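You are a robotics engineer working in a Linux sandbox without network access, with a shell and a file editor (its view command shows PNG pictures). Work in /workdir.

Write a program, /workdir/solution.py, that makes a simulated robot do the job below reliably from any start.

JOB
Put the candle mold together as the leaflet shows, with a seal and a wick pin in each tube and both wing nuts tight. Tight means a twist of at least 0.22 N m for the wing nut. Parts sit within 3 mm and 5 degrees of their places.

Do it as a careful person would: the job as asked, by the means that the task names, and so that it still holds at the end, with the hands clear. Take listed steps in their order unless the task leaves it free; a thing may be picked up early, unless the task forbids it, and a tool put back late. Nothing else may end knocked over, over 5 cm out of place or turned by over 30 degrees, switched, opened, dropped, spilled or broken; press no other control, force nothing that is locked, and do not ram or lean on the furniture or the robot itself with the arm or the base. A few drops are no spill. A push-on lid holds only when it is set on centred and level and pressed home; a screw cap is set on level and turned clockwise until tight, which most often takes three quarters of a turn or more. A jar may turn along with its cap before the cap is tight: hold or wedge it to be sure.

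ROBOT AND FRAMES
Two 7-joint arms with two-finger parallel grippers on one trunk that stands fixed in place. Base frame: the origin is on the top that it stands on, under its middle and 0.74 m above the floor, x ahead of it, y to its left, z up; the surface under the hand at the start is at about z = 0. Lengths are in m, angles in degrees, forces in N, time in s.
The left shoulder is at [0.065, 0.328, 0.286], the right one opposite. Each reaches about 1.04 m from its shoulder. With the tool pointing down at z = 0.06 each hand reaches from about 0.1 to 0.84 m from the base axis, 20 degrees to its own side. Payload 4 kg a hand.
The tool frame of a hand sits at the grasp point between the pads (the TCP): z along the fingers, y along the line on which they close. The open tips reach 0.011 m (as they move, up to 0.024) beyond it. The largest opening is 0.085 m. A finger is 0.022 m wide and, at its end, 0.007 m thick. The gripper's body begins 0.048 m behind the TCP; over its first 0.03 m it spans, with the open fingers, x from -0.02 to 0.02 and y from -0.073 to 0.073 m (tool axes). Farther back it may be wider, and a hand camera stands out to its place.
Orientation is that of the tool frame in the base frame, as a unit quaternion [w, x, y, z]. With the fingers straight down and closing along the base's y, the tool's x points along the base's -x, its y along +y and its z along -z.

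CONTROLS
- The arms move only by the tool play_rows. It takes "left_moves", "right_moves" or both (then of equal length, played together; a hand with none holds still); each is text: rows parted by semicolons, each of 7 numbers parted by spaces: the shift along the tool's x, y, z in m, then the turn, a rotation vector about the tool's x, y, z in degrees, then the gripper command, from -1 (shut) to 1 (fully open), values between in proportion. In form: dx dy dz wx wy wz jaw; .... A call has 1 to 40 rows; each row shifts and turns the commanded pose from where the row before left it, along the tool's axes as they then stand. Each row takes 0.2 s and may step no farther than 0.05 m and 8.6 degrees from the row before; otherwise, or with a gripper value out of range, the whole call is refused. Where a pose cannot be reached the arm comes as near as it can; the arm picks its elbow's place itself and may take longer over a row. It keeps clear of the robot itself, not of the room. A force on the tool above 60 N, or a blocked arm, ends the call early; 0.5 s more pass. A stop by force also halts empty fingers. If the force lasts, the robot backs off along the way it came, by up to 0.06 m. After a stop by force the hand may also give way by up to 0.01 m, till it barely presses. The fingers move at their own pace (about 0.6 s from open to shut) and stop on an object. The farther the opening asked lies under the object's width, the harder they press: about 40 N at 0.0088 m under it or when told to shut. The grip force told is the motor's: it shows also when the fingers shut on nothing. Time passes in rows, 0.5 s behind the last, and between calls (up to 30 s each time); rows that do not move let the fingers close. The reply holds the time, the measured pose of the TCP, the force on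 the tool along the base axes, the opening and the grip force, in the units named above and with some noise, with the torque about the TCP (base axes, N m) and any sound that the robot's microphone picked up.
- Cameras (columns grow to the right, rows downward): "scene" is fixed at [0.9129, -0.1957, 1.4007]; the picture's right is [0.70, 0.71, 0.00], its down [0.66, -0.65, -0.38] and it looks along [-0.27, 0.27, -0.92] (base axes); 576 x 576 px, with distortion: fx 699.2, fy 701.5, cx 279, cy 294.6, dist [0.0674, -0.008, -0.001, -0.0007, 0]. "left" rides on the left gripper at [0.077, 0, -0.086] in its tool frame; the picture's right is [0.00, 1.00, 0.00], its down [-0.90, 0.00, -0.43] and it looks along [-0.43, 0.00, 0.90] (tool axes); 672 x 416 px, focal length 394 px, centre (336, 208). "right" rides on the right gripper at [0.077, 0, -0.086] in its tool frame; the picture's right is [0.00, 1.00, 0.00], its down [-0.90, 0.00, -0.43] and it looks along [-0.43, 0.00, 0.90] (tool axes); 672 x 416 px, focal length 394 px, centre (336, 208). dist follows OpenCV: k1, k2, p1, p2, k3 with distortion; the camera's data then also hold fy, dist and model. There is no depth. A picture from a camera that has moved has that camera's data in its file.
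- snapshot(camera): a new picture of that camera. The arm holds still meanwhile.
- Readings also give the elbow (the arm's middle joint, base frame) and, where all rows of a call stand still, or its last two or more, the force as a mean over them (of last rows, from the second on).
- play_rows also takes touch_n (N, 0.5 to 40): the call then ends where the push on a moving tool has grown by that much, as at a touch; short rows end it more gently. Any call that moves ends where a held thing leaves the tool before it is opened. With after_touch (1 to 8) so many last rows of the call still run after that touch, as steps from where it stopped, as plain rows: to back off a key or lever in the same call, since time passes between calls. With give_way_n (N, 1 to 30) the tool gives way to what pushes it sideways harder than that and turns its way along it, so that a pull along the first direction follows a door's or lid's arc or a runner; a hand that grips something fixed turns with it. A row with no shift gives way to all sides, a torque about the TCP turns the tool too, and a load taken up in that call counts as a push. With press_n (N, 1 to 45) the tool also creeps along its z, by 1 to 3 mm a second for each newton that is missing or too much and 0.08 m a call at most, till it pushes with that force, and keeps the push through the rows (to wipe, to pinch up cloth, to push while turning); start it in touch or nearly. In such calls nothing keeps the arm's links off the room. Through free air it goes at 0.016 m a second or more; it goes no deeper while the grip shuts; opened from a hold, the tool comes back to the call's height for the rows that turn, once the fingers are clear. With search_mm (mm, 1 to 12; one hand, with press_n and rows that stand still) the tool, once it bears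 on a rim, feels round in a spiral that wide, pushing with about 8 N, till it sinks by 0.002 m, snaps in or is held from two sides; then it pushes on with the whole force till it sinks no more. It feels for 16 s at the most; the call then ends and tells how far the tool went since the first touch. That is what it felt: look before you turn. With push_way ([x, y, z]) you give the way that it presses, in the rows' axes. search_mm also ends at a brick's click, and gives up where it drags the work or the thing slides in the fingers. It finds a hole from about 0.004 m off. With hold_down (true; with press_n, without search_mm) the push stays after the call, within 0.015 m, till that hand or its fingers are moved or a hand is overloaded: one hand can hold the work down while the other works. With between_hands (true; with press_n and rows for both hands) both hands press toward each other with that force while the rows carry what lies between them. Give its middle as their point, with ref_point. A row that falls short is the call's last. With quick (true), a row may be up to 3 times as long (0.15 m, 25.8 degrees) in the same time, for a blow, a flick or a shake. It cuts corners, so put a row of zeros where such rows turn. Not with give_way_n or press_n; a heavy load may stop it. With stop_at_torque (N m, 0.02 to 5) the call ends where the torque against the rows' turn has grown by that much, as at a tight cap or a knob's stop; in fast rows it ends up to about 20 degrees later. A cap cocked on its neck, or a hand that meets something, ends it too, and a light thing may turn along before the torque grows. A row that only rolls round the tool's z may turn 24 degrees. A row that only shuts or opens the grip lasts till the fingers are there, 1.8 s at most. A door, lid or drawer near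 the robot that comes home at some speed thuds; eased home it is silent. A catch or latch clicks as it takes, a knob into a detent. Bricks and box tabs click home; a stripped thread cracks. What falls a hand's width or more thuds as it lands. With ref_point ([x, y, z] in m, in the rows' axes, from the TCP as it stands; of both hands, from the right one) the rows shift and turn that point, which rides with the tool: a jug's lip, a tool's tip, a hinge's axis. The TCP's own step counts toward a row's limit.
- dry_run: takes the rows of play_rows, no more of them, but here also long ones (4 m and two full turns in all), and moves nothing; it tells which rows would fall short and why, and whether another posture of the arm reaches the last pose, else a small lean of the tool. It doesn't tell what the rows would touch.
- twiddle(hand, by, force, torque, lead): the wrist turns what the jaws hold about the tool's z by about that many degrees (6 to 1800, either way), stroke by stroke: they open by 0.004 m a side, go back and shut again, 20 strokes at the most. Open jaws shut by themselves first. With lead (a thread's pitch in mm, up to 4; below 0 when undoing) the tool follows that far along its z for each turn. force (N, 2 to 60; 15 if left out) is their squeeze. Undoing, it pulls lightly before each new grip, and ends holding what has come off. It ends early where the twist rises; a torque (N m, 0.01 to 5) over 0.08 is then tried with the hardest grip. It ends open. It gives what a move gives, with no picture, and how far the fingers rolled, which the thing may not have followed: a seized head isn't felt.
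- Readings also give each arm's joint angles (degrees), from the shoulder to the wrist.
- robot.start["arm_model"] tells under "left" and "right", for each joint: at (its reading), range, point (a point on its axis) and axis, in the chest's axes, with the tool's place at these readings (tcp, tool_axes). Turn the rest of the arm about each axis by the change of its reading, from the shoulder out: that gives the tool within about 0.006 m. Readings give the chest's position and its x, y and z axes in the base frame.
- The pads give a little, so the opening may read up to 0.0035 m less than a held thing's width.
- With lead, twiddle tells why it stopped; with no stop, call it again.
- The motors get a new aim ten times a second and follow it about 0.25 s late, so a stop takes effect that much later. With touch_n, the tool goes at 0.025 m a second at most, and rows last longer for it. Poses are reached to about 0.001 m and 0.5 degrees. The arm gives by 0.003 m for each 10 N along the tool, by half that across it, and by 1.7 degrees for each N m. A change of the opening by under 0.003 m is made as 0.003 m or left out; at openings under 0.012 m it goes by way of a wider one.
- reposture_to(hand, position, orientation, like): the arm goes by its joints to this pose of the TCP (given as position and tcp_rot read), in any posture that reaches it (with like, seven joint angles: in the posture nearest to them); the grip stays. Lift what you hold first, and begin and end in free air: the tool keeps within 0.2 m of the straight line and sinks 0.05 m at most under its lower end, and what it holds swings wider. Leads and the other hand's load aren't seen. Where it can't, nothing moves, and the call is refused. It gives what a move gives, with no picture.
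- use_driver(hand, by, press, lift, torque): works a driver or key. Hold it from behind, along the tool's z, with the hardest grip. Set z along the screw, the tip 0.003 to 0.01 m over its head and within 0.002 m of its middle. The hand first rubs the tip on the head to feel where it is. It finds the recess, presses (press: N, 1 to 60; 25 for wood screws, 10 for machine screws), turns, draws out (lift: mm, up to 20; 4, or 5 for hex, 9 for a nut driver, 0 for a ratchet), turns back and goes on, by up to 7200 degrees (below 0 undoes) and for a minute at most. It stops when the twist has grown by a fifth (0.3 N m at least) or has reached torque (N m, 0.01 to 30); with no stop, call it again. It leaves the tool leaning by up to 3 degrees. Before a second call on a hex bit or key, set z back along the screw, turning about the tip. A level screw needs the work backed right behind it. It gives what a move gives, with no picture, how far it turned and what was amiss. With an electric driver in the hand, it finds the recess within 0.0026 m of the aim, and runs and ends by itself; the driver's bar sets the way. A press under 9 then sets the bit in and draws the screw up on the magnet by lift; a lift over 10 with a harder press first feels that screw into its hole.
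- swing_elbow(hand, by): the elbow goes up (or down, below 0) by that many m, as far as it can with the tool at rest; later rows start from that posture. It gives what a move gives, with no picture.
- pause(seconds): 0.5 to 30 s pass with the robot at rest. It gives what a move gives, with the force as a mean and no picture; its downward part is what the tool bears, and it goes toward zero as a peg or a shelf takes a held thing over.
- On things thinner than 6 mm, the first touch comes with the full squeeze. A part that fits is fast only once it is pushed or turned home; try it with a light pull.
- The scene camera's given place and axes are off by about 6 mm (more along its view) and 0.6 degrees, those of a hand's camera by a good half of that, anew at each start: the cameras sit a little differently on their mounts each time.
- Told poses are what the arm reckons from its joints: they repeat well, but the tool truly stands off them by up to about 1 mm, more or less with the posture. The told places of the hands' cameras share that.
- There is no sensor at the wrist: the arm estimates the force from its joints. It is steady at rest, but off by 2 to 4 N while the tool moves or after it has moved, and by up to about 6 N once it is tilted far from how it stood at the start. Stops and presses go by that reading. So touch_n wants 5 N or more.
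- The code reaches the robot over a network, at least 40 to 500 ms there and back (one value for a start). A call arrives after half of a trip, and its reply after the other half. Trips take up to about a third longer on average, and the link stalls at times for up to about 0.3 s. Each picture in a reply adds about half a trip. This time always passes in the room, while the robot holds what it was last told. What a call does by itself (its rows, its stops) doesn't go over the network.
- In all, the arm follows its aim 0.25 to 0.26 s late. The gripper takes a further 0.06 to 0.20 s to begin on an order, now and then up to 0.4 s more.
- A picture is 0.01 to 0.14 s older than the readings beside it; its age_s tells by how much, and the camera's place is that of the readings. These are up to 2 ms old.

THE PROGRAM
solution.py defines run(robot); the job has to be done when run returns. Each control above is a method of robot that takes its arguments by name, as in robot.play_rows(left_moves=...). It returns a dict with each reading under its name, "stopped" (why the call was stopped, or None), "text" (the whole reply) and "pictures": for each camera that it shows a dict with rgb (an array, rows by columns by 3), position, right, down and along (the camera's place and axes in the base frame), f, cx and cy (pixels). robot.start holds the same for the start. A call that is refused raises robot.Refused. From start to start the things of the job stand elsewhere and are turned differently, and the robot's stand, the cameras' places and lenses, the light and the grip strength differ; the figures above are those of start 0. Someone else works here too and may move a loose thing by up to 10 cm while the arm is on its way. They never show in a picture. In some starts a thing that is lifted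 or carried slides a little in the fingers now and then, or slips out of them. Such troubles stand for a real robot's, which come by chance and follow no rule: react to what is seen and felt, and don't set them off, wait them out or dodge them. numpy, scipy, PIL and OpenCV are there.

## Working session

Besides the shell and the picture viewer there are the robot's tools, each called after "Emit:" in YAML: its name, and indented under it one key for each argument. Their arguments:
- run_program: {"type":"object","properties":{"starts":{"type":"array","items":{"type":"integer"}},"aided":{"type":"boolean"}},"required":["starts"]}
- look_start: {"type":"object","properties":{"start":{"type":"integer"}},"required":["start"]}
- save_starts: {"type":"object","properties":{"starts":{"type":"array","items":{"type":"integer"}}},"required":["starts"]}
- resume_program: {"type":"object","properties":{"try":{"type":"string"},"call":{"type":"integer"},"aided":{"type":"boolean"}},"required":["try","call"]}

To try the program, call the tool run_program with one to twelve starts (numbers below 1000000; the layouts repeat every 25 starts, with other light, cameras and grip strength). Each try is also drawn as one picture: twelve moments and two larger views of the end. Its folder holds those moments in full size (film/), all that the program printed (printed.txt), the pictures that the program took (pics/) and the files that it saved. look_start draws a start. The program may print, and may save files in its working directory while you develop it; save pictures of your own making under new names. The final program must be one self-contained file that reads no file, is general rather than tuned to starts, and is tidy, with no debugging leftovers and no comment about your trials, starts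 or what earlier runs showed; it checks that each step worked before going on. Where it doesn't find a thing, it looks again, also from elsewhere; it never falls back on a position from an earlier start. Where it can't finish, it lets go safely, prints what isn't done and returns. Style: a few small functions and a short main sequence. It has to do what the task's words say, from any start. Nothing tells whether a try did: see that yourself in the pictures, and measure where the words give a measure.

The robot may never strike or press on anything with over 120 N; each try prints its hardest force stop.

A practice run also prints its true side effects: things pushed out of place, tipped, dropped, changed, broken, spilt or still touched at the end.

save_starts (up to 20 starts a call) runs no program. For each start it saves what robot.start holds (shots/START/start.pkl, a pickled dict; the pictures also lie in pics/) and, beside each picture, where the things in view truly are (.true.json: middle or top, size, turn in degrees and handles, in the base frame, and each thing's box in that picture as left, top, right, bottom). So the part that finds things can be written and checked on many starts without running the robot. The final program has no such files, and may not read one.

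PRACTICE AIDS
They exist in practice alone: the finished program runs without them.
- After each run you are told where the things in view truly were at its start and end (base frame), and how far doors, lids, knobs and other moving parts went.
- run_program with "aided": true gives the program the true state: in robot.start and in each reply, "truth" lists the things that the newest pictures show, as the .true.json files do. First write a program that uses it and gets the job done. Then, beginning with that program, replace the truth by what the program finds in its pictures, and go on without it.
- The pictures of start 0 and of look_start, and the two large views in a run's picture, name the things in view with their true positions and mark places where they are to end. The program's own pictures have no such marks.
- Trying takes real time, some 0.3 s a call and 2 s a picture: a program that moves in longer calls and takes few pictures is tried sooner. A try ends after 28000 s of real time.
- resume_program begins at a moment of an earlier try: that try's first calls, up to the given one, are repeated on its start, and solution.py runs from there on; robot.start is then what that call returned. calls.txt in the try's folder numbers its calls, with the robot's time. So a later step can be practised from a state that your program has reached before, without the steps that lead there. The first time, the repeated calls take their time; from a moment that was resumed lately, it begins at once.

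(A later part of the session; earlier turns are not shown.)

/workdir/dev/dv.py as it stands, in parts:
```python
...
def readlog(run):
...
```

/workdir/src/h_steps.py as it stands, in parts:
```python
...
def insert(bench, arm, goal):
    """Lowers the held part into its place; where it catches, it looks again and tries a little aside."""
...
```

```bash
cd /workdir && grep -n "" runs/019_start0/dev.txt | sed -n 50,140p | cut -c1-220
```

```text
50:#147 304s  inspect n1 [1.0, 0.99] 0.99 moved d [ 0.3 -0.5  0. ] r [-0.  -0.   0.7] err [ 0.1 -0.3 -0.3] tilt 0.0/0
51:#150 308s  grasp width 33.3 tool err d [ 0.   0.2 -0.4] r [-0.1 -0.1  0.1]
52:#153 313s  check_load [0.86, 0.88] w 33.3 grip d [-0.7  0.   1.2] r [0.1 0.1 0. ] err [-0.5  0.  -1.4] tilt 0.3/0
53:#155 319s  check_load [0.87, 0.87] w 33.3 grip d [ 0.  -0.  -0.2] r [0.1 0.2 0. ] err [-0.8  0.4 -0.4] tilt 0.3/0
54:#155 319s  offset_of_mold [ 0.4 -0.2  0. ] 0.76
55:#159 326s  feel {'force': 6, 'pace': 0.0015} above 1.2 xy [ 0.7 -0.2] F [1.  2.7 4.2] 
56:   #165 play_rows stopped: stopped in row 16 (left hand): the force on the tool changed by as much as was asked; the commanded pose now lies on the row's line, as far along as the tool got
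57:#165 341s  feel {'force': 25, 'pace': 0.0015} above 18.8 xy [ 0.7 -0.5] F [0.  2.  2.1] touch
58:#168 343s  check_place 0.77 d [ 1.3  0.3 -0. ] r [0. 0. 0.] err [ 0.3  0.4 -0.6] tilt 0.2/0
59:#168 343s ===== wick pin [-0.087  0.     0.014]
60:#168 343s  choose wick pin direct l e7.6 (3.8/16 3.8/16) a0 lean 1>0 roll -1>5 at [ 0.375 -0.076  0.077]
61:#172 351s  inspect n2 [0.87, 0.87] 0.82 moved d [0. 0. 0.] r [0.2 0.  0. ] err [-0.8  0.2 -0.3] tilt 1.5/1
62:#172 351s  choose wick pin direct l e7.6 (3.8/16 3.8/16) a0 lean 2>0 roll -1>5 at [ 0.375 -0.076  0.077]
63:#175 355s  inspect n1 [0.87, 0.87] 0.94 moved d [0. 0. 0.] r [ 0.1 -0.1 -0. ] err [-0.7  0.3 -0.3] tilt 1.5/1
64:#178 359s  grasp width 12.7 tool err d [0.4 0.2 0.1] r [-0.1 -0.1  0.1]
65:#181 363s  check_load [0.98, 0.99] w 12.7 grip d [-0.  -0.2  0.4] r [ 0.  0. -0.] err [-0.4  0.7 -0.1] tilt 0.2/0
66:#183 370s  check_load [0.96, 0.96] w 12.7 grip d [ 0.  -0.  -0.1] r [ 0. -0. -0.] err [-0.3  1.3 -0.1] tilt 0.2/1
67:#183 370s  offset_of_mold [ 0.4 -0.2  0. ] 0.80
68:#187 377s  feel {'force': 6, 'pace': 0.0015} above 1.0 xy [-0.7 -0.2] F [-0.2  1.1  3.8] 
69:#190 380s  check_place 0.82 d [0. 0. 0.] r [0. 0. 0.] err [-0.1  0.2  0.3] tilt 2.1/2
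70:#190 380s ===== wick pin [-0.029  0.     0.014]
71:#190 380s  choose wick pin direct l e7.6 (3.8/16 3.8/16) a0 lean 1>0 roll 5>-2 at [ 0.423 -0.01   0.077]
72:#194 385s  inspect n2 [0.96, 0.96] 0.90 moved d [0. 0. 0.] r [0.3 0.2 0. ] err [-0.1  0.8 -0.3] tilt 1.4/1
73:#194 385s  choose wick pin direct l e7.6 (3.8/16 3.8/16) a0 lean 1>0 roll 5>-2 at [ 0.424 -0.01   0.077]
74:#197 389s  inspect n1 [0.96, 0.96] 0.80 moved d [0. 0. 0.] r [0.1 0.  0. ] err [-0.3  0.9 -0.3] tilt 1.4/1
75:#200 393s  grasp width 12.7 tool err d [0.1 0.3 0.1] r [0.1 0.  0.2]
76:#203 397s  check_load [0.96, 0.94] w 12.7 grip d [ 0.4 -0.2  0.3] r [ 0. -0.  0.] err [-0.4  0.7 -0.7] tilt 0.2/0
77:#205 404s  check_load [0.95, 0.96] w 12.7 grip d [ 0.1  0.  -0.2] r [ 0. -0.  0.] err [-0.5  1.2  0.1] tilt 0.2/0
78:#205 404s  offset_of_mold [0.2 0.2 0. ] 0.81
79:#209 411s  feel {'force': 6, 'pace': 0.0015} above 1.8 xy [-0.   0.1] F [0.4 2.2 5.4] 
80:#212 414s  check_place 0.74 d [0. 0. 0.] r [0. 0. 0.] err [ 0.2 -0.1 -0.3] tilt 1.5/1
81:#212 414s ===== wick pin [0.029 0.    0.014]
82:#212 414s  choose wick pin direct l e7.5 (3.8/16 3.8/16) a0 lean 1>0 roll 7>6 at [0.686 0.33  0.077]
83:#216 419s  inspect n2 [0.95, 0.96] 0.78 moved d [0. 0. 0.] r [0.  0.1 0. ] err [ 0.1  0.2 -0.3] tilt 1.3/1
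84:#216 419s  choose wick pin direct l e7.5 (3.8/16 3.8/16) a0 lean 1>0 roll 7>6 at [0.686 0.33  0.077]
85:#219 423s  inspect n1 [0.95, 0.96] 0.92 moved d [0. 0. 0.] r [ 0.2 -0.  -0. ] err [-0.1  0.2 -0.3] tilt 1.3/1
86:#222 428s  grasp width 12.7 tool err d [0.6 0.8 0.6] r [-0.   0.3 -0.2]
87:#225 432s  check_load [0.9, 0.89] w 12.7 grip d [ 0.2 -0.5  0.5] r [-0.  0.  0.] err [-0.7  1.3 -0.5] tilt 0.2/1
88:#227 438s  check_load [0.9, 0.89] w 12.7 grip d [-0.5  0.   0.7] r [-0.  0. -0.] err [-0.9  1.  -1. ] tilt 0.2/1
89:#227 438s  offset_of_mold [0.3 0.3 0. ] 0.81
90:#231 446s  feel {'force': 6, 'pace': 0.0015} above 0.2 xy [-0.5  0.3] F [-0.3  2.5  2. ] 
91:#242 457s  check_place TROUBLE the wick pin is not in its place
92:#242 457s  seat TROUBLE the wick pin is not in its place
93:#246 462s  back_off 
94:#276 506s  recognise 14 views: seal 0 wick pin 2 tube 4 pan 1 washer 2 wing nut 2
95:#276 506s  choose wick pin direct l e7.4 (3.6/16 3.8/16) a0 lean 4>0 roll 22>6 at [0.527 0.212 0.091]
96:#281 529s  inspect n2 [0.2, 0.2, 0.2, 0.22, 0.2, 0.21] 0.75 moved d [0. 0. 0.] r [-0.   0.1 -0. ] err [-0.3 -0.1  0.1] tilt 3.6/4
97:#281 529s  choose wick pin direct l e7.4 (3.6/16 3.8/16) a0 lean 4>0 roll 22>6 at [0.527 0.212 0.091]
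98:#284 533s  inspect n1 [0.2, 0.2, 0.2, 0.22, 0.2, 0.21] 0.73 moved d [0. 0. 0.] r [-0.1  0.1 -0. ] err [-0.2 -0.3  0.1] tilt 3.6/4
99:#287 538s  grasp width 12.7 tool err d [-0.3  0.4  0.4] r [ 0.1 -0.   0.2]
100:#291 543s  check_load [0.92, 0.9] w 12.7 grip d [-0.6 -0.3  1. ] r [-0.  0.  0.] err [-0.6  0.5 -1.1] tilt 0.2/0
101:#293 549s  check_load [0.94, 0.94] w 12.7 grip d [ 0.  -0.2 -0. ] r [ 0. -0. -0.] err [-1.2  1.  -0.9] tilt 0.4/0
102:#293 549s  offset_of_mold [0.2 0.1 0. ] 0.84
103:#297 556s  feel {'force': 6, 'pace': 0.0015} above 0.9 xy [ 0.1 -0.8] F [-1.1  0.7  4.5] 
104:#308 569s  check_place TROUBLE the wick pin is not in its place
105:#308 569s  seat TROUBLE the wick pin is not in its place
106:#312 574s  back_off 
107:#344 620s  recognise 14 views: seal 0 wick pin 2 tube 4 pan 1 washer 2 wing nut 2
108:#344 620s  choose wick pin direct l e7.5 (3.7/16 3.8/16) a0 lean 3>0 roll 6>6 at [0.533 0.214 0.091]
109:#349 644s  inspect n2 [0.25, 0.31, 0.3, 0.28, 0.26, 0.31] 0.57 moved d [0. 0. 0.] r [-0.1  0.5 -0. ] err [-0.3  0.9  0.1] tilt 3.4/4
110:#349 644s  choose wick pin direct l e7.5 (3.7/16 3.8/16) a0 lean 3>0 roll 6>6 at [0.534 0.215 0.091]
111:#352 648s  inspect n1 [0.25, 0.31, 0.3, 0.28, 0.26, 0.31] 0.66 moved d [0. 0. 0.] r [-0.4  0.3 -0. ] err [0.1 0.5 0.1] tilt 3.8/4
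112:#355 652s  grasp width 12.7 tool err d [-0.1 -0.1  0.6] r [-0.4 -0.1  0.1]
113:#358 656s  check_load [0.86, 0.94] w 12.7 grip d [-1.5  0.4  0.6] r [ 0.   0.5 -0. ] err [-0.7  0.5 -0.3] tilt 0.7/0
114:#360 662s  check_load [0.94, 0.98] w 12.7 grip d [-0.2  0.   0.3] r [ 0.  0. -0.] err [-1.4  0.7 -0.4] tilt 0.4/1
115:#360 662s  offset_of_mold [0.1 0.1 0. ] 0.79
116:#364 670s  feel {'force': 6, 'pace': 0.0015} above 0.8 xy [ 0.6 -0.2] F [1.9 1.4 2. ] 
117:#375 682s  check_place TROUBLE the wick pin is not in its place
118:#375 682s  seat TROUBLE the wick pin is not in its place
119:#379 686s  back_off 
120:#397 711s  travel SHORT d [ 44.6 169.5  -0.2] r [ -0.2  -0.2 -37.7] [175.6, -60.6, 95.8, 36.1, 67.2, 110.3, -42.1]
121:#405 721s  travel SHORT d [-0.3 90.5 -1.2] r [ 10.   32.1 -25.6] [175.2, -40.0, 93.5, 100.5, 66.0, 55.6, -45.8]
122:#408 723s  travel SHORT d [213.5  82.7  -0.9] r [ 22.2  26.9 -67.1] [175.4, -39.8, 93.5, 100.3, 65.4, 56.0, -44.6]
123:#413 733s  recognise 14 views: seal 0 wick pin 2 tube 4 pan 1 washer 2 wing nut 2
124:#413 733s  choose wick pin direct l e7.5 (3.7/16 3.8/16) a0 lean 4>0 roll 5>6 at [0.528 0.219 0.091]
125:#417 756s  inspect n2 [0.32, 0.35, 0.37, 0.31, 0.3, 0.34] 0.65 moved d [0. 0. 0.] r [-0.   0.4 -0. ] err [-0.1  1.   0.1] tilt 3.7/4
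126:#417 756s  choose wick pin direct l e7.5 (3.7/16 3.8/16) a0 lean 4>0 roll 5>6 at [0.528 0.219 0.091]
127:#421 761s  inspect n1 [0.32, 0.35, 0.37, 0.31, 0.3, 0.34] 0.69 moved d [0. 0. 0.] r [-0.3 -0.   0. ] err [0.2 0.9 0.1] tilt 3.6/4
128:#424 766s  grasp width 12.7 tool err d [ 0.1 -0.3 -0.1] r [-0.1  0.1 -0.1]
129:#427 770s  check_load [0.97, 0.92] w 12.7 grip d [-0.4  0.4  0.6] r [0. 0. 0.] err [-0.5  0.9  0.1] tilt 0.4/0
130:#429 777s  check_load [0.86, 0.85] w 12.7 grip d [-0. -0.  0.] r [ 0. -0. -0.] err [-1.1  0.8  0.2] tilt 0.3/0
131:#429 777s  offset_of_mold [0.3 0.2 0. ] 0.85
132:   #433 play_rows stopped: stopped in row 18 (left hand): the force on the tool changed by as much as was asked; the commanded pose now lies on the row's line, as far along as the tool got
133:#433 785s  feel {'force': 6, 'pace': 0.0015} above 1.3 xy [0.2 0.5] F [0.6 2.1 1.2] touch
134:#444 796s  check_place TROUBLE the wick pin is not in its place
135:#444 796s  seat TROUBLE the wick pin is not in its place
136:Traceback (most recent call last):
137:  File "solution.py", line 1331, in install
138:    return seat(bench, plan)
139:  File "solution.py", line 1402, in new
140:    try: r=old(*a,**k)
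```

View /workdir/start0/pics/000_scene.png

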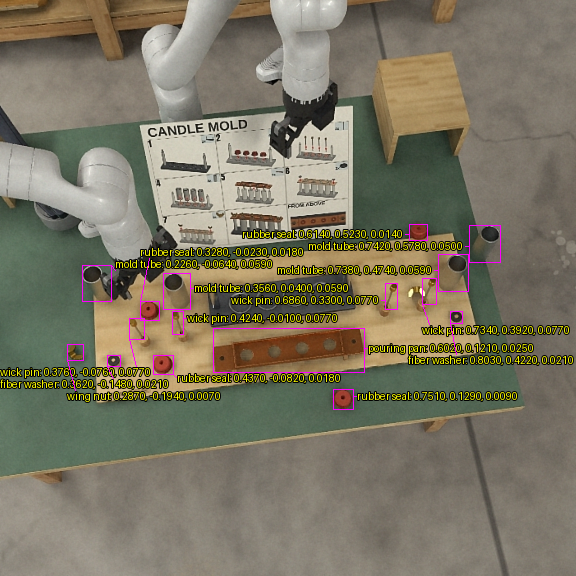

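```bash
cd /workdir && grep -v -E "^(left_|right_|time_s|chest|right joints|left joints)" runs/009_start0/printed.txt | sed -e 's/ q \[.*\] e \[[^]]*\]//' | cut -c1-200 | sed -n 22,110p
```

```text
press10 right 38.0 [0.4582, 0.1237, 0.058] err [-0.4 -0.2 -0.1] [-0.1  0.3 -0.3] F [-3.1, -2.1, 8.8] T [-0.06, -0.13, 0.09] w 0.028 39.5 None
press20 right 39.8 [0.4582, 0.1237, 0.058] err [-0.4 -0.2 -0.1] [-0.   0.3 -0.5] F [-4.7, -4.7, 20.4] T [-0.35, 0.09, 0.1] w 0.028 39.5 None
press30 right 41.7 [0.4582, 0.1238, 0.0579] err [-0.4 -0.1 -0.2] [-0.   0.5 -0.5] F [-7.4, -7.8, 28.9] T [-0.2, 0.06, 0.17] w 0.0285 39.7 None
go right 43.4 [0.4577, 0.1237, 0.0581] err [-0.5 -0.1 -7.8] [-0.   0.1 -0. ] F [-5.5, -5.3, 18.2] T [0.1, -0.06, 0.19] w 0.028 40.1 None
pull right 44.6 [0.4578, 0.1238, 0.058] err [-0.4  0.  -7.9] [-0.   0.2 -0. ] F [-5.3, -5.0, 19.3] T [-0.3, 0.05, 0.04] w 0.028 39.4 None
go right 46.0 [0.4574, 0.1232, 0.058] err [-0.9 -0.  10.8] [ 0.2  0.5 -0.1] F [-2.8, -1.9, 2.3] T [0.08, -0.18, 0.13] w 0.028 39.7 stopped in row 2 (right hand): the force on the tool changed by as mu
press right 47.8 [0.4576, 0.1234, 0.0579] err [ 0.2  0.2 -0.1] [-0.2 -0.2 -0.1] F [-8.6, -9.8, 25.0] T [-0.03, 0.05, 0.12] w 0.0285 40.0 None
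grip right 49.5 [0.4575, 0.1232, 0.0579] err [ 0.1  0.  -0.1] [-0.2 -0.2 -0.1] F [-0.8, -0.7, 1.0] T [0.06, -0.04, 0.1] w 0.046 0.0 None
go right 50.5 [0.4579, 0.123, 0.103] err [  0.4  -0.2 -14.9] [-0.   0.   0.1] F [0.0, 0.4, -0.2] T [-0.11, 0.18, 0.04] w 0.046 0.1 None
seal p [-86.   -1.   16.2] tilt 1.2 toward 90 yaw 0.0 0.8194935762170535
go right 53.5 [0.4241, -0.0095, 0.2201] err [0.1 0.5 0.1] [-0.1 -0.3  0.2] F [0.4, 0.2, 0.8] T [0.01, 0.08, 0.06] w 0.0352 0.0 None
found wick pin p [424.7  -8.8   9. ] tilt 0.0 toward 89 yaw -0.0 0.7381791962310672
go right 54.8 [0.4249, -0.009, 0.1831] err [ 0.2 -0.2 -0.6] [-0.2  0.1 -0.2] F [-1.6, -0.3, 1.5] T [-0.15, -0.11, 0.08] w 0.0352 0.1 None
go right 56.0 [0.4247, -0.0078, 0.1543] err [-0.   1.   0.6] [ 0.1 -0.  -0.1] F [0.5, -0.4, 0.5] T [0.04, 0.3, 0.11] w 0.0352 0.1 None
grip right 57.2 [0.4244, -0.0082, 0.1544] err [-0.3  0.6  0.7] [ 0.1  0.1 -0.1] F [0.1, -0.8, 1.0] T [-0.09, 0.35, 0.12] w 0.0132 40.3 None
go right 58.9 [0.4245, -0.0082, 0.1947] err [0.1 0.  0.3] [0. 0. 0.] F [-0.8, 0.0, -1.7] T [-0.06, 0.1, -0.05] w 0.0132 39.7 None
go right 60.5 [0.4241, -0.0084, 0.3298] err [-0.4 -0.2 -0.2] [ 0.1 -0.   0. ] F [1.0, 0.5, 0.4] T [-0.04, 0.27, 0.16] w 0.0132 40.0 None
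held 0.9530164930555556 p [  0.4   0.7 145.4] tilt 179.8 toward -64 yaw -37.9 -> p [  1.6   0.4 145.2] tilt 179.6 toward -155 yaw -37.9
go right 62.5 [0.4585, 0.1232, 0.2093] err [ 1.  -0.1 -0.7] [-0.1  0.   0.4] F [1.3, 0.8, 0.8] T [-0.32, 0.28, 0.09] w 0.0127 39.6 None
held 0.940146484375 p [  1.6   0.4 145.2] tilt 179.6 toward -155 yaw -37.9 -> p [  0.2   0.5 145.4] tilt 179.8 toward -63 yaw -37.9
T p [459.4 124.  170.4] tilt 180.0 toward -128 yaw -38.0
go right 63.6 [0.4591, 0.1239, 0.2058] err [-0.3 -0.1  0.4] [-0.1  0.  -0.1] F [0.1, 0.1, 0.7] T [-0.17, 0.08, 0.15] w 0.0127 39.6 None
go right 64.6 [0.4593, 0.124, 0.1927] err [-0.1 -0.   0.3] [-0.1  0.   0. ] F [0.4, -0.8, 1.2] T [0.02, 0.11, 0.11] w 0.0127 39.4 None
go right 67.2 [0.4597, 0.1241, 0.1684] err [0.3 0.1 6. ] [ 0.3  0.  -0.1] F [0.1, -0.5, 2.0] T [-0.03, 0.16, 0.03] w 0.0127 40.0 stopped in row 7 (right hand): the force on the tool changed by as much
stopped in row 7 (right hand): the force on the tool changed by as much as was asked; the commanded pose now lies on the row's line, as far along as the tool got
still right 68.4 [0.4596, 0.1241, 0.1684] err [-0.1  0.   0. ] [0. 0. 0.] F [0.2, -0.5, 1.8] T [-0.02, 0.16, 0.04] w 0.0127 40.2 None
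press10 right 70.5 [0.46, 0.1246, 0.1684] err [0.3 0.5 0. ] [0. 0. 0.] F [-0.9, -1.8, 10.2] T [-0.19, 0.3, 0.04] w 0.0132 39.9 None
press15 right 72.3 [0.4603, 0.1255, 0.1684] err [0.6 1.4 0. ] [ 0.1  0.1 -0. ] F [-0.9, -2.0, 15.0] T [-0.27, 0.35, 0.05] w 0.0132 39.7 None
press20 right 74.2 [0.4605, 0.126, 0.1683] err [ 0.8  1.9 -0.1] [ 0.4  0.1 -0. ] F [-0.4, -1.7, 19.5] T [-0.31, 0.45, 0.04] w 0.0132 39.6 None
press30 right 76.0 [0.4617, 0.1264, 0.1574] err [  2.    2.3 -11. ] [ 0.4  0.2 -0. ] F [-0.2, -3.0, 22.4] T [-0.39, 0.39, 0.09] w 0.0132 40.1 None
held 0.09985075173554597 p [  0.2   0.5 145.4] tilt 179.8 toward -63 yaw -37.9 -> p [  1.6   0.2 145.7] tilt 179.7 toward -145 yaw -37.9
grip right 78.6 [0.461, 0.1253, 0.1571] err [  1.3   1.2 -11.3] [-0.2  0.2 -0. ] F [1.3, 0.2, 0.8] T [-0.2, 0.17, 0.05] w 0.0348 0.0 None
go right 79.7 [0.4597, 0.1231, 0.2013] err [ -1.3  -2.2 -15.8] [ 0.2 -0.5  0. ] F [0.0, -0.6, -0.4] T [-0.01, 0.07, 0.05] w 0.0348 0.1 None
pin p [-84.3  -0.8  16.8] tilt 1.4 toward 94 yaw 0.0 0.08897104842762929
go right 83.3 [0.3563, 0.0405, 0.2199] err [ 0.3  0.5 -0.1] [-0.1  0.2 -0.2] F [1.3, -1.0, 1.0] T [0.14, 0.18, -0.01] w 0.06 0.1 None
found tube p [356.1  40.9   8.5] tilt 0.0 toward -79 yaw 0.0 0.8349905946315863
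go right 84.8 [0.3555, 0.041, 0.1356] err [-0.6  0.1 -0.6] [-0.1 -0.1  0.4] F [0.6, -1.2, 0.7] T [0.13, 0.14, 0.05] w 0.06 0.0 None
go right 86.1 [0.356, 0.0411, 0.1061] err [-0.1  0.2 -0.1] [ 0.1 -0.1 -0.1] F [1.1, -0.4, 1.3] T [-0.02, 0.31, 0.19] w 0.06 0.0 None
grip right 87.8 [0.3561, 0.041, 0.1063] err [-0.   0.1  0.1] [ 0.1 -0.1 -0.1] F [0.9, -0.3, 1.3] T [-0.04, 0.29, 0.18] w 0.04 39.4 None
go right 89.5 [0.3568, 0.0408, 0.1469] err [ 0.7 -0.2  0.6] [-0.1  0.1  0.2] F [0.0, -1.1, 1.2] T [0.18, 0.07, 0.0] w 0.04 39.6 None
go right 91.1 [0.3573, 0.0408, 0.2906] err [0.5 0.  0.6] [ 0.1 -0.1 -0.2] F [-0.4, -0.6, -0.5] T [0.07, -0.08, -0.02] w 0.04 39.7 None
held 0.8834434919125211 p [ 0.1  0.2 97.8] tilt 179.9 toward -154 yaw 52.1 -> p [-0.5 -0.2 97.4] tilt 179.8 toward -70 yaw 52.1
go right 94.4 [0.4574, 0.1237, 0.2902] err [-0.1  0.4  0.2] [-0.  -0.1 -0.2] F [-0.6, -1.3, 1.7] T [0.1, -0.04, 0.08] w 0.04 39.4 None
held 0.7292679046329699 p [-0.5 -0.2 97.4] tilt 179.8 toward -70 yaw 52.1 -> p [-0.8  0.6 97.9] tilt 179.7 toward -41 yaw 52.1
T p [460.2 123.5 126. ] tilt 180.0 toward -128 yaw -38.0
go right 95.5 [0.4604, 0.1236, 0.2754] err [ 0.2  0.1 -0.6] [ 0.  -0.3  0.3] F [0.3, -0.6, 0.3] T [-0.05, 0.18, 0.12] w 0.04 39.7 None
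go right 96.7 [0.4601, 0.1226, 0.1664] err [-0.1 -0.9  0.4] [ 0.2  0.3 -0.2] F [0.3, 0.8, 0.5] T [-0.23, 0.2, 0.14] w 0.04 39.2 None
go right 97.9 [0.4602, 0.1237, 0.1451] err [-0.   0.2 -0.9] [-0.   0.3 -0.2] F [0.7, -0.4, 0.5] T [-0.09, 0.12, 0.19] w 0.04 39.3 None
go right 100.3 [0.4605, 0.123, 0.123] err [ 0.3 -0.5  5. ] [-0.4  0.   0.3] F [-1.9, 1.0, 0.3] T [-0.11, -0.21, 0.07] w 0.04 39.9 stopped in row 6 (right hand): the force on the tool changed by as muc
stopped in row 6 (right hand): the force on the tool changed by as much as was asked; the commanded pose now lies on the row's line, as far along as the tool got
still right 101.5 [0.4604, 0.123, 0.123] err [-0.1  0.   0. ] [0. 0. 0.] F [-1.8, 0.9, 0.2] T [-0.11, -0.2, 0.04] w 0.04 39.5 None
press10 right 103.6 [0.4603, 0.1233, 0.123] err [-0.2  0.3  0. ] [-0.1  0.1  0.1] F [-3.9, -1.4, 9.2] T [-0.29, -0.13, 0.03] w 0.04 39.5 None
press15 right 105.4 [0.4603, 0.1234, 0.123] err [-0.2  0.4  0. ] [-0.1  0.1  0.1] F [-4.8, -2.7, 13.6] T [-0.37, -0.06, 0.05] w 0.04 40.0 None
press20 right 107.3 [0.4606, 0.1237, 0.123] err [0.1 0.7 0. ] [-0.1  0.1  0.1] F [-6.1, -4.2, 19.4] T [-0.41, 0.01, 0.05] w 0.04 39.7 None
press30 right 109.1 [0.4611, 0.1246, 0.1163] err [ 0.6  1.6 -6.7] [-0.3 -0.   0.1] F [-4.9, -6.1, 27.3] T [-0.54, 0.49, 0.21] w 0.04 39.7 None
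held 0.2838374562077708 p [-0.8  0.6 97.9] tilt 179.7 toward -41 yaw 52.1 -> p [ 0.4  0.3 97.9] tilt 179.1 toward -170 yaw 52.1
grip right 111.3 [0.4624, 0.126, 0.1189] err [ 1.9  3.  -4.1] [-0.4  0.  -0. ] F [1.3, 0.4, 2.4] T [0.04, -0.05, 0.0] w 0.0595 0.2 None
go right 112.6 [0.4595, 0.1227, 0.1878] err [ -2.9  -3.3 -21.1] [0.5 0.2 0.1] F [0.7, -1.8, -0.3] T [0.22, 0.02, 0.07] w 0.06 0.0 None
tube p [-85.3  -1.2  17.3] tilt 0.3 toward 126 yaw 0.0 0.7716979405709675
```

```bash
cd /workdir && ls pics shots tmp | head -120; grep -n "wick pin" -A12 runs/019_start13/dev.txt | grep -v choose | cut -c1-200 | head -60
```

```text
pics:

shots:
0
1
10
11
13
14
15
16
17
18
19
2
21
22
23
24
3
4
5
6
7
8
9

tmp:
a.py
b.py
board.png
c.py
corr0.pkl
dev.txt
j.py
leaf.png
log.pkl
m0.png
m1.png
m2.png
m3.png
mont.py
o.png
o2.png
p.py
p1.png
p2.png
p3.png
plan.py
q.py
run1.py
tab.py
world_017_start0.pkl
world_017_start10.pkl
world_017_start13.pkl
world_017_start15.pkl
world_017_start16.pkl
world_017_start2.pkl
world_017_start23.pkl
world_017_start4.pkl
world_017_start5.pkl
world_017_start6.pkl
world_017_start7.pkl
world_017_start9.pkl
x005.npy
4:#58 106s  recognise 19 views: seal 4 wick pin 4 tube 4 pan 1 washer 2 wing nut 2
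5-#58 106s ===== seal [-0.087  0.     0.014]
7-#62 128s  inspect n2 [0.99, 0.99] 0.99 moved d [-0.1 -0.3  0. ] r [-0.  -0.  -0.5] err [ 0.4  0.3 -0.2] tilt 0.0/0
9-#65 136s  inspect n1 [0.92, 0.94] 0.94 moved d [-0.4  0.4  0. ] r [-0.  -0.  -0.3] err [-0.   0.7 -0.2] tilt 0.0/0
10-#68 140s  grasp width 33.6 tool err d [-0.6 -1.   0. ] r [ 0.1 -0.1 -0.2]
11-#71 146s  check_load [0.97, 0.97] w 33.6 grip d [-0.   1.1  0.5] r [-0.1 -0.1 -0. ] err [-0.8  0.3 -0.2] tilt 0.1/0
12-#73 152s  check_load [0.98, 0.98] w 33.6 grip d [-0.1 -0.   0.1] r [-0.1 -0.  -0. ] err [-0.1 -0.  -0.5] tilt 0.2/0
13-#73 152s  offset_of_mold [ 0.7 -0.7  0. ] 0.84
14-#77 158s  feel {'force': 6, 'pace': 0.0015} above 2.7 xy [ 0.4 -0.4] F [-1.2 -1.1  4.6] 
15-   #82 play_rows stopped: stopped in row 16 (left hand): the force on the tool changed by as much as was asked; the commanded pose now lies on the row's line, as far along as the tool got
16-#82 167s  feel {'force': 25, 'pace': 0.0015} above 18.5 xy [-0.5 -0.3] F [-1.5  0.8  4. ] touch
--
59:#169 326s ===== wick pin [-0.087  0.     0.014]
61-#173 332s  inspect n2 [0.96, 0.96] 0.79 moved d [0. 0. 0.] r [ 0. -0. -0.] err [-0.4  0.8  0. ] tilt 0.9/1
63-#176 336s  inspect n1 [0.96, 0.96] 0.95 moved d [0. 0. 0.] r [0.1 0.  0. ] err [-0.6  0.7  0. ] tilt 1.0/1
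64-#179 340s  grasp width 12.9 tool err d [ 0.   0.  -0.2] r [ 0.1 -0.2 -0.1]
65-#182 345s  check_load [0.96, 0.97] w 12.9 grip d [-0.   0.2 -0.1] r [ 0. -0. -0.] err [0.  0.8 0.3] tilt 0.1/0
66-#184 351s  check_load [0.93, 0.93] w 12.9 grip d [ 0.  0. -0.] r [ 0. -0. -0.] err [-0.4  0.5  0.2] tilt 0.1/0
67-#184 351s  offset_of_mold [ 0.2 -0.1  0. ] 0.76
68-#188 358s  feel {'force': 6, 'pace': 0.0015} above 2.1 xy [-0.2  0.7] F [-0.2 -0.3  5.3] 
69:#199 374s  check_place TROUBLE the wick pin is not in its place
70:#199 374s  seat TROUBLE the wick pin is not in its place
71-#203 378s  back_off 
72:#233 416s  recognise 14 views: seal 0 wick pin 4 tube 4 pan 1 washer 2 wing nut 2
74-#237 449s  inspect n2 [0.26, 0.24, 0.2, 0.28, 0.27, 0.3] 0.81 moved d [0. 0. 0.] r [-0. -0.  0.] err [-0.4 -0.1 -0. ] tilt 2.9/3
76-#240 452s  inspect n1 [0.26, 0.24, 0.2, 0.28, 0.27, 0.3] 0.80 moved d [0. 0. 0.] r [-0.   0.1 -0. ] err [-0.5 -0.2 -0. ] tilt 2.9/3
77-#243 456s  grasp width 12.9 tool err d [ 0.1 -0.5  0.5] r [ 0.1 -0.   0.1]
78-#246 460s  check_load [0.97, 0.96] w 12.9 grip d [-0.1  0.5  0. ] r [ 0.  0. -0.] err [-0.1  0.9  0.4] tilt 0.3/0
79-#248 465s  check_load [0.93, 0.93] w 12.9 grip d [-0.  0.  0.] r [ 0.  0. -0.] err [-1.  -0.3  0.4] tilt 0.4/1
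80-#248 465s  offset_of_mold [0.3 0.1 0. ] 0.79
81-#252 473s  feel {'force': 6, 'pace': 0.0015} above 2.0 xy [-0.3  0.2] F [-0.2 -0.1  3.3] 
82:#263 488s  check_place TROUBLE the wick pin is not in its place
83:#263 488s  seat TROUBLE the wick pin is not in its place
84-#267 492s  back_off 
85:#296 528s  recognise 14 views: seal 0 wick pin 4 tube 4 pan 1 washer 2 wing nut 2
87-#300 555s  inspect n2 [0.23, 0.28, 0.2, 0.39, 0.23, 0.3] 0.64 moved d [0. 0. 0.] r [0.1 0.2 0. ] err [ 0.6 -0.1 -0.1] tilt 3.7/4
89-#303 560s  inspect n1 [0.23, 0.28, 0.2, 0.39, 0.23, 0.3] 0.84 moved d [0. 0. 0.] r [0.3 0.3 0. ] err [ 0.1 -0.2 -0. ] tilt 3.3/4
90-#306 564s  grasp width 12.9 tool err d [-0.1 -0.5  0.3] r [-0.4  0.  -0.1]
91-#309 568s  check_load [0.93, 0.93] w 12.9 grip d [0.1 0.8 0. ] r [ 0. -0. -0.] err [-0.   0.7 -0.6] tilt 0.2/0
92-#311 573s  check_load [0.94, 0.95] w 12.9 grip d [-0.1  0.   0.1] r [0. 0. 0.] err [-0.3  0.4  0.1] tilt 0.2/0
93-#311 573s  offset_of_mold [0.5 0.1 0. ] 0.75
94-#315 580s  feel {'force': 6, 'pace': 0.0015} above 1.8 xy [0.  0.4] F [-0.9 -0.5  1.2] 
95:#326 596s  check_place TROUBLE the wick pin is not in its place
96:#326 596s  seat TROUBLE the wick pin is not in its place
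97-#330 600s  back_off 
98:#360 639s  recognise 14 views: seal 0 wick pin 4 tube 4 pan 1 washer 2 wing nut 2
100-#364 666s  inspect n2 [0.22, 0.26, 0.21, 0.36, 0.24, 0.27] 0.82 moved d [0. 0. 0.] r [-0.2 -0.2  0. ] err [ 0.1  0.6 -0. ] tilt 3.6/4
102-#367 669s  inspect n1 [0.22, 0.26, 0.21, 0.36, 0.24, 0.27] 0.80 moved d [0. 0. 0.] r [-0.1 -0.   0. ] err [ 0.2  0.5 -0.1] tilt 3.7/4
103-#370 673s  grasp width 12.9 tool err d [ 0.4 -0.  -0.6] r [-0.  -0.3  0. ]
104-#373 676s  check_load [0.97, 0.96] w 12.9 grip d [-0.  -0.  -0.1] r [ 0.  0. -0.] err [-0.7  0.5  0.5] tilt 0.4/1
105-#375 682s  check_load [0.95, 0.95] w 12.9 grip d [0. 0. 0.] r [0. 0. 0.] err [-0.4  0.5  0.8] tilt 0.6/0
106-#375 682s  offset_of_mold [ 0.1 -0.   0. ] 0.76
107-#379 689s  feel {'force': 6, 'pace': 0.0015} above 2.1 xy [ 0.4 -0.8] F [-0.7 -1.3  5.5] 
108:#390 704s  check_place TROUBLE the wick pin is not in its place
109:#390 704s  seat TROUBLE the wick pin is not in its place
110-Traceback (most recent call last):
111-  File "solution.py", line 1331, in install
112-    return seat(bench, plan)
113-  File "solution.py", line 1402, in new
114-    try: r=old(*a,**k)
```

```bash
cd /workdir && cat tmp/j.py; cat tmp/p.py; python tmp/j.py 019_start0 1 444 | awk 'NR%6==0' | cut -c1-170 | head -70
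```

```text
import sys; sys.path.insert(0,'dev')
from dv import *
def rawlog(run):
    out=[]
    with open(f'/workdir/runs/{run}/log.pkl','rb') as f:
        while True:
            try: out.append(pickle.load(f))
            except Exception: return out
if __name__=='__main__':
    h=sys.argv[4] if len(sys.argv)>4 else 'left'
    for n,name,args,r in rawlog(sys.argv[1]):
        if int(sys.argv[2])<=n<=int(sys.argv[3]) and isinstance(r,dict) and 'left_position' in r: print(n,name[:5],r['time_s'],r[h+'_position'],r[h+'_joint angles'],'e',r[h+'_elbow'],'F',r[h+'_wrist_force'],'w',r[h+'_gripper_width'])
import sys,time; sys.path.insert(0,'dev')
from dv import *
import types
from multiprocessing import Pool
def world(run):
    st,B,L,parts=pickle.load(open('tmp/world_%s.pkl'%run,'rb'))
    from PIL import Image
    b=sol.Bench(types.SimpleNamespace(start=st)); b.base=B; b.leaflet=L
    b.arms.sort(key=lambda arm: apart(arm.shoulder,b.base[:3,3]))
    b.parts=[sol.Part({s.name:s for s in KIT}[n],f) for n,f in parts]; return b
def show(p):
    T=p.start.frame@p.grip; U=p.end.frame@p.grip
    return '%s e%.1f (%.1f/%.0f %.1f/%.0f) a%.0f lean %.0f>%.0f'%(p.arm.side[0],p.ease,p.start.ease,p.start.gap/MM-p.hold.width,p.end.ease,p.end.gap/MM-p.hold.width,angle_between(p.grip[:3,2],-Z),angle_between(T[:3,2],-Z),angle_between(U[:3,2],-Z))
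def one(run):
    b=world(run); out=run; t=time.time()
    for shape,places in PLACES.items():
        out+='\n  %-8s'%shape.name
        for place in places:
            for k in range(4):
                try: p,direct=sol.choose(b,b.having(shape,False),place)
                except Trouble as e: out+=' | NONE(%d)'%len(b.having(shape,False)); break
                out+=' | '+('' if direct else 'DOWN%d%s '%(angle_between(p.end.frame[:3,2],Z),'R'*p.hold.rough))+(show(p) if p.ease<5 else p.arm.side[0])
                p.part.frame=p.end.frame if direct else at_rest(shape,p.end.frame,b.floor(shape)); p.part.placed=direct
                if direct: break
    return out+'\n %.0fs'%(time.time()-t)
if __name__=='__main__':
  with Pool(2) as p:
    for t in p.map(one,sys.argv[1:] or SURVEYS): print(t)
8 play_ 26.0 [0.4048, 0.6195, 0.4204] [-39.3, 19.1, 1.6, 62.4, -0.7, 98.3, 0.9] e [0.163, 0.4209, 0.6831] F [2.0, 2.3, 1.2] w 0.0853
19 play_ 45.1 [0.5041, 0.2035, 0.2316] [-2.6, 14.3, -22.0, 110.1, 9.5, 36.9, -8.7] e [0.1609, 0.3401, 0.694] F [0.8, 0.9, 0.7] w 0.0853
30 play_ 65.7 [0.4071, -0.0799, 0.3017] [61.9, 32.7, 23.2, 64.2, -12.0, 85.1, -102.0] e [0.173, 0.1302, 0.6379] F [-0.7, 2.6, 1.4] w 0.0853
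42 play_ 82.4 [0.7961, 0.4769, 0.3142] [-7.0, 53.7, 25.4, 24.5, -24.4, 84.0, -20.0] e [0.3968, 0.378, 0.5331] F [0.6, 1.4, 0.8] w 0.0853
54 play_ 102.0 [0.2189, -0.1833, 0.302] [88.5, 33.2, 30.2, 64.9, -16.0, 85.3, 62.2] e [0.072, 0.0971, 0.636] F [-0.2, 2.9, 1.8] w 0.0853
64 play_ 132.4 [0.439, -0.0847, 0.0685] [56.6, 53.2, 18.2, 69.6, -14.6, 66.8, 15.1] e [0.2511, 0.051, 0.536] F [1.9, 1.7, -0.4] w 0.0505
72 play_ 148.1 [0.4615, 0.1233, 0.068] [43.3, 42.7, 29.9, 98.1, -29.1, 53.9, -6.9] e [0.2739, 0.1372, 0.5929] F [1.8, 1.7, 2.0] w 0.0333
78 play_ 158.6 [0.4579, 0.1242, 0.2042] [54.5, 27.8, 40.5, 96.1, -19.9, 63.5, -30.6] e [0.1819, 0.1707, 0.656] F [2.3, 2.2, -0.3] w 0.0
85 play_ 175.2 [0.3381, 0.0109, 0.2077] [70.2, 10.6, 26.5, 120.2, -14.3, 31.0, -11.2] e [0.093, 0.257, 0.699] F [0.4, 4.3, -1.2] w 0.0505
94 play_ 191.3 [0.3288, -0.0242, 0.0393] [60.4, 39.9, 11.6, 106.6, -13.3, 34.8, 43.3] e [0.1989, 0.0968, 0.6079] F [3.9, -0.5, 0.4] w 0.0333
102 play_ 207.1 [0.4939, 0.1692, 0.0682] [44.2, 42.3, 37.4, 102.4, -33.7, 47.3, -12.8] e [0.27, 0.1352, 0.594] F [0.4, 0.9, 0.5] w 0.0333
108 play_ 222.0 [0.4927, 0.169, 0.0726] [38.4, 39.3, 27.2, 102.4, -24.2, 44.1, 24.3] e [0.275, 0.1679, 0.6091] F [0.5, 1.2, -2.9] w 0.0
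117 play_ 241.6 [0.6091, 0.528, 0.2066] [-11.5, 38.5, 31.6, 78.0, -40.8, 68.2, 29.3] e [0.318, 0.3889, 0.6129] F [-0.3, 3.3, -0.8] w 0.0505
124 play_ 257.6 [0.5282, 0.2143, 0.2095] [39.1, 31.9, 40.4, 88.4, -21.6, 67.8, -16.9] e [0.2399, 0.193, 0.6411] F [1.6, 1.1, -0.3] w 0.0328
132 play_ 271.8 [0.5297, 0.2152, 0.055] [34.1, 44.8, 32.8, 97.8, -31.0, 47.5, -9.2] e [0.3111, 0.167, 0.5819] F [2.7, 2.3, -1.3] w 0.0505
138 play_ 287.6 [0.5276, 0.215, 0.0721] [30.7, 41.1, 26.5, 98.5, -23.8, 45.9, 14.8] e [0.3029, 0.1928, 0.601] F [2.2, 1.9, -0.7] w 0.0
148 play_ 304.9 [0.7482, 0.1291, 0.0603] [22.4, 64.3, 17.6, 45.7, -16.7, 64.0, -1.6] e [0.4132, 0.19, 0.4671] F [-0.2, 2.4, -0.6] w 0.0505
156 play_ 320.4 [0.5623, 0.2597, 0.0675] [25.2, 40.4, 23.2, 100.8, -19.8, 35.8, -14.8] e [0.311, 0.218, 0.605] F [1.4, 0.6, -0.2] w 0.0333
162 play_ 330.1 [0.564, 0.2616, 0.2039] [24.2, 33.4, 27.8, 83.1, -16.2, 67.6, -16.4] e [0.2759, 0.239, 0.6349] F [1.9, 1.1, -2.9] w 0.0
169 play_ 347.7 [0.3708, -0.0506, 0.2687] [59.5, 13.7, 11.3, 101.9, -4.9, 44.6, -23.7] e [0.1162, 0.2462, 0.694] F [1.9, 3.3, 0.8] w 0.0505
178 play_ 359.1 [0.3774, -0.0766, 0.1539] [55.3, 36.9, 6.2, 83.6, -4.8, 61.3, 5.0] e [0.2089, 0.1251, 0.6219] F [1.4, 2.3, 2.2] w 0.0127
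186 play_ 372.9 [0.4587, 0.1238, 0.1916] [38.4, 25.8, 16.2, 96.4, -8.1, 59.1, 3.3] e [0.208, 0.2202, 0.6639] F [0.7, 1.2, -0.5] w 0.0127
195 play_ 387.2 [0.4244, -0.0095, 0.2046] [46.7, 30.2, 7.6, 85.4, -5.8, 64.4, 0.2] e [0.2099, 0.1791, 0.6491] F [0.3, 1.8, 1.8] w 0.0285
202 play_ 397.4 [0.4937, 0.1695, 0.326] [30.1, 20.9, 14.8, 77.5, -5.1, 82.0, 7.3] e [0.194, 0.2588, 0.6779] F [0.2, 2.3, 0.0] w 0.0127
210 play_ 412.8 [0.4937, 0.1699, 0.1677] [29.9, 29.1, 14.2, 95.7, -7.9, 56.5, 10.0] e [0.2411, 0.2321, 0.6529] F [0.9, 1.9, 0.9] w 0.0285
220 play_ 424.2 [0.6858, 0.3309, 0.1838] [2.4, 49.3, 8.3, 53.2, -7.9, 78.1, -2.3] e [0.3789, 0.322, 0.5599] F [1.2, 1.2, 1.7] w 0.0285
228 play_ 439.1 [0.5306, 0.2143, 0.1923] [15.8, 29.1, 3.5, 89.7, -2.3, 60.5, -4.0] e [0.259, 0.2791, 0.653] F [1.5, 3.5, -0.7] w 0.0127
235 play_ 449.9 [0.5098, 0.2202, 0.2908] [14.8, 8.9, 1.7, 103.6, -0.9, 47.2, 1.3] e [0.1242, 0.319, 0.701] F [0.4, 1.4, -0.7] w 0.0288
245 play_ 460.2 [0.4619, 0.2175, 0.3046] [15.0, -6.9, -1.6, 127.9, 4.8, 19.1, 23.3] e [0.012, 0.348, 0.7039] F [-1.1, 0.6, 0.3] w 0.0387
254 play_ 471.7 [0.7873, 0.2147, 0.3186] [10.4, 49.3, 6.1, 31.7, -5.5, 79.1, 2.0] e [0.375, 0.2779, 0.5599] F [0.9, 0.1, -0.1] w 0.0387
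266 play_ 489.2 [0.4326, -0.0798, 0.3004] [44.4, 11.7, -3.5, 109.1, 1.4, 19.0, -1.3] e [0.1239, 0.275, 0.6979] F [-0.4, 1.8, -0.4] w 0.0387
277 play_ 523.7 [0.4985, 0.2009, 0.2839] [134.0, -27.5, 94.0, 106.7, 41.9, 57.3, -9.2] e [0.1999, 0.4569, 0.6621] F [0.9, 1.4, 1.1] w 0.0387
286 play_ 536.3 [0.5228, 0.2086, 0.1682] [164.3, -37.3, 132.0, 95.1, 34.9, 61.8, -50.7] e [0.3061, 0.3819, 0.6241] F [-0.3, 0.7, -1.1] w 0.0288
294 play_ 550.0 [0.5306, 0.2141, 0.1916] [162.8, -36.4, 133.2, 90.2, 28.5, 65.7, -27.7] e [0.2999, 0.387, 0.627] F [-0.1, 2.0, 2.0] w 0.0127
301 play_ 561.2 [0.5105, 0.2198, 0.2902] [141.4, -15.1, 119.1, 104.2, 19.4, 49.9, -15.6] e [0.151, 0.3829, 0.694] F [-0.3, -0.2, -1.5] w 0.0288
311 play_ 572.5 [0.4622, 0.2177, 0.3042] [70.8, -12.4, 45.7, 129.5, 38.5, 23.0, -9.6] e [0.0389, 0.414, 0.6979] F [-0.5, 1.7, -0.7] w 0.0387
319 play_ 583.9 [0.6309, 0.1683, 0.2998] [35.5, 17.1, 25.7, 103.2, -23.6, 22.7, 21.3] e [0.166, 0.2621, 0.6868] F [-2.0, 1.4, -0.8] w 0.0387
330 play_ 600.0 [0.6177, 0.0077, 0.3034] [30.3, 53.6, 1.7, 22.0, -1.3, 104.3, 0.4] e [0.3551, 0.1641, 0.5349] F [1.3, 2.0, -0.3] w 0.0387
342 play_ 616.4 [0.2223, 0.1944, 0.3253] [12.1, -48.3, -14.4, 137.6, -13.6, 50.0, 34.4] e [-0.247, 0.402, 0.564] F [0.9, -0.4, 0.9] w 0.0387
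351 play_ 648.0 [0.5381, 0.2151, 0.2031] [164.9, -38.4, 135.1, 83.4, 26.1, 72.9, -25.0] e [0.3129, 0.381, 0.6178] F [1.6, -0.7, 1.3] w 0.0288
359 play_ 661.9 [0.5302, 0.2146, 0.2009] [162.8, -35.1, 133.8, 89.9, 27.0, 66.1, -27.0] e [0.292, 0.385, 0.633] F [0.4, 1.4, -0.2] w 0.0127
366 play_ 672.2 [0.5304, 0.2158, 0.2088] [162.9, -34.3, 134.4, 89.1, 25.8, 67.0, -25.8] e [0.2882, 0.3831, 0.6359] F [1.0, -0.2, 1.4] w 0.0288
377 play_ 684.4 [0.4618, 0.2183, 0.3044] [76.5, -13.8, 49.4, 129.2, 42.6, 25.3, -13.7] e [0.045, 0.4249, 0.696] F [0.0, 1.8, -1.2] w 0.0387
384 swing 693.7 [0.6139, 0.3465, 0.3193] [146.0, -23.7, 136.3, 84.8, 21.2, 58.4, -14.1] e [0.206, 0.4091, 0.673] F [-1.0, -0.3, -0.5] w 0.0387
396 play_ 709.8 [0.6629, 0.1774, 0.3017] [175.7, -60.7, 95.7, 36.1, 67.3, 110.3, -42.1] e [0.424, 0.345, 0.497] F [0.9, 1.8, -0.4] w 0.0385
405 swing 721.4 [0.4351, -0.0987, 0.3015] [175.2, -40.0, 93.5, 100.5, 66.0, 55.6, -45.8] e [0.3248, 0.34, 0.612] F [0.0, 2.2, -0.1] w 0.0385
416 play_ 755.5 [0.4633, 0.2494, 0.2676] [129.2, 9.8, 132.4, 135.6, -57.8, 19.2, 34.4] e [0.024, 0.261, 0.7001] F [-1.0, 0.0, -0.3] w 0.0387
424 play_ 766.0 [0.5267, 0.2232, 0.168] [30.1, 31.2, 29.5, 95.2, -21.7, 57.3, 15.0] e [0.254, 0.2251, 0.644] F [1.2, 1.8, 0.6] w 0.0127
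432 play_ 780.2 [0.531, 0.2155, 0.192] [32.1, 31.4, 29.4, 89.5, -16.8, 63.6, 9.0] e [0.251, 0.218, 0.6432] F [-0.2, 1.3, -0.9] w 0.0127
441 play_ 792.9 [0.5099, 0.2327, 0.2902] [42.7, 9.3, 36.5, 104.9, -10.2, 47.9, -18.6] e [0.1171, 0.286, 0.6998] F [0.1, 1.7, -0.6] w 0.0288
```

```bash
cd /workdir && cat > tmp/t.py <<'E'
import sys; sys.path.insert(0,'dev')
from dv import *
log=readlog(sys.argv[1]); name=sys.argv[2]
last=None
for n,nm,args,r in log:
    tr=r.get('truth') if isinstance(r,dict) else None
    T=[(tuple(t['centre']),t['tilt']) for t in (tr['things'] if isinstance(tr,dict) else tr or []) if t['name']==name and t['centre'][2]>float(sys.argv[3])]
    if T and sorted(T)!=last: print(n,r.get('time_s'),sorted(T)); last=sorted(T)
E
python tmp/t.py 019_start0 "wick pin" 0.085 | cut -c1-200 | awk 'NR%2==0' | head -30
```

```text
180 363.4 [((0.458, 0.124, 0.247), 0)]
184 370.8 [((0.459, 0.123, 0.114), 1)]
186 372.9 [((0.459, 0.124, 0.115), 0)]
188 378.6 [((0.458, 0.126, 0.091), 2)]
202 397.4 [((0.458, 0.126, 0.091), 2), ((0.495, 0.169, 0.249), 0)]
206 404.9 [((0.458, 0.126, 0.091), 2), ((0.495, 0.168, 0.113), 1)]
208 406.9 [((0.458, 0.126, 0.091), 2), ((0.495, 0.17, 0.114), 0)]
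210 412.8 [((0.458, 0.126, 0.091), 3), ((0.495, 0.171, 0.091), 1)]
223 429.0 [((0.458, 0.126, 0.091), 3), ((0.494, 0.171, 0.091), 1), ((0.686, 0.33, 0.116), 2)]
226 437.8 [((0.458, 0.126, 0.091), 3), ((0.494, 0.171, 0.091), 1), ((0.531, 0.214, 0.123), 1)]
229 440.2 [((0.458, 0.126, 0.091), 3), ((0.494, 0.171, 0.091), 1), ((0.531, 0.215, 0.116), 0)]
231 445.5 [((0.458, 0.126, 0.091), 3), ((0.494, 0.171, 0.091), 2), ((0.53, 0.215, 0.091), 0)]
233 448.1 [((0.458, 0.126, 0.091), 3), ((0.494, 0.171, 0.091), 2), ((0.527, 0.212, 0.091), 4)]
289 541.0 [((0.458, 0.126, 0.091), 3), ((0.494, 0.171, 0.091), 2), ((0.53, 0.216, 0.247), 0)]
292 548.7 [((0.458, 0.126, 0.091), 3), ((0.494, 0.171, 0.091), 2), ((0.53, 0.213, 0.124), 0)]
295 551.1 [((0.458, 0.126, 0.091), 3), ((0.494, 0.171, 0.091), 2), ((0.531, 0.216, 0.115), 0)]
297 556.4 [((0.458, 0.126, 0.091), 3), ((0.494, 0.171, 0.091), 2), ((0.53, 0.215, 0.091), 0)]
355 652.5 [((0.458, 0.127, 0.091), 3), ((0.494, 0.171, 0.091), 2), ((0.534, 0.215, 0.091), 4)]
357 655.8 [((0.458, 0.127, 0.091), 3), ((0.494, 0.171, 0.091), 2), ((0.529, 0.214, 0.248), 0)]
361 663.1 [((0.458, 0.127, 0.091), 3), ((0.494, 0.171, 0.091), 2), ((0.531, 0.214, 0.115), 1)]
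363 665.2 [((0.458, 0.127, 0.091), 3), ((0.494, 0.171, 0.091), 2), ((0.531, 0.214, 0.114), 1)]
365 670.7 [((0.458, 0.127, 0.091), 4), ((0.494, 0.171, 0.091), 2), ((0.528, 0.218, 0.091), 4)]
425 767.4 [((0.458, 0.127, 0.091), 4), ((0.494, 0.171, 0.091), 2), ((0.529, 0.218, 0.132), 4)]
428 776.8 [((0.458, 0.127, 0.091), 4), ((0.494, 0.171, 0.091), 2), ((0.531, 0.213, 0.124), 0)]
430 778.1 [((0.458, 0.127, 0.091), 4), ((0.494, 0.171, 0.091), 2), ((0.53, 0.214, 0.114), 1)]
432 780.2 [((0.458, 0.127, 0.091), 4), ((0.494, 0.171, 0.091), 2), ((0.531, 0.215, 0.115), 0)]
434 785.9 [((0.458, 0.127, 0.091), 4), ((0.494, 0.171, 0.091), 2), ((0.532, 0.218, 0.091), 4)]
```

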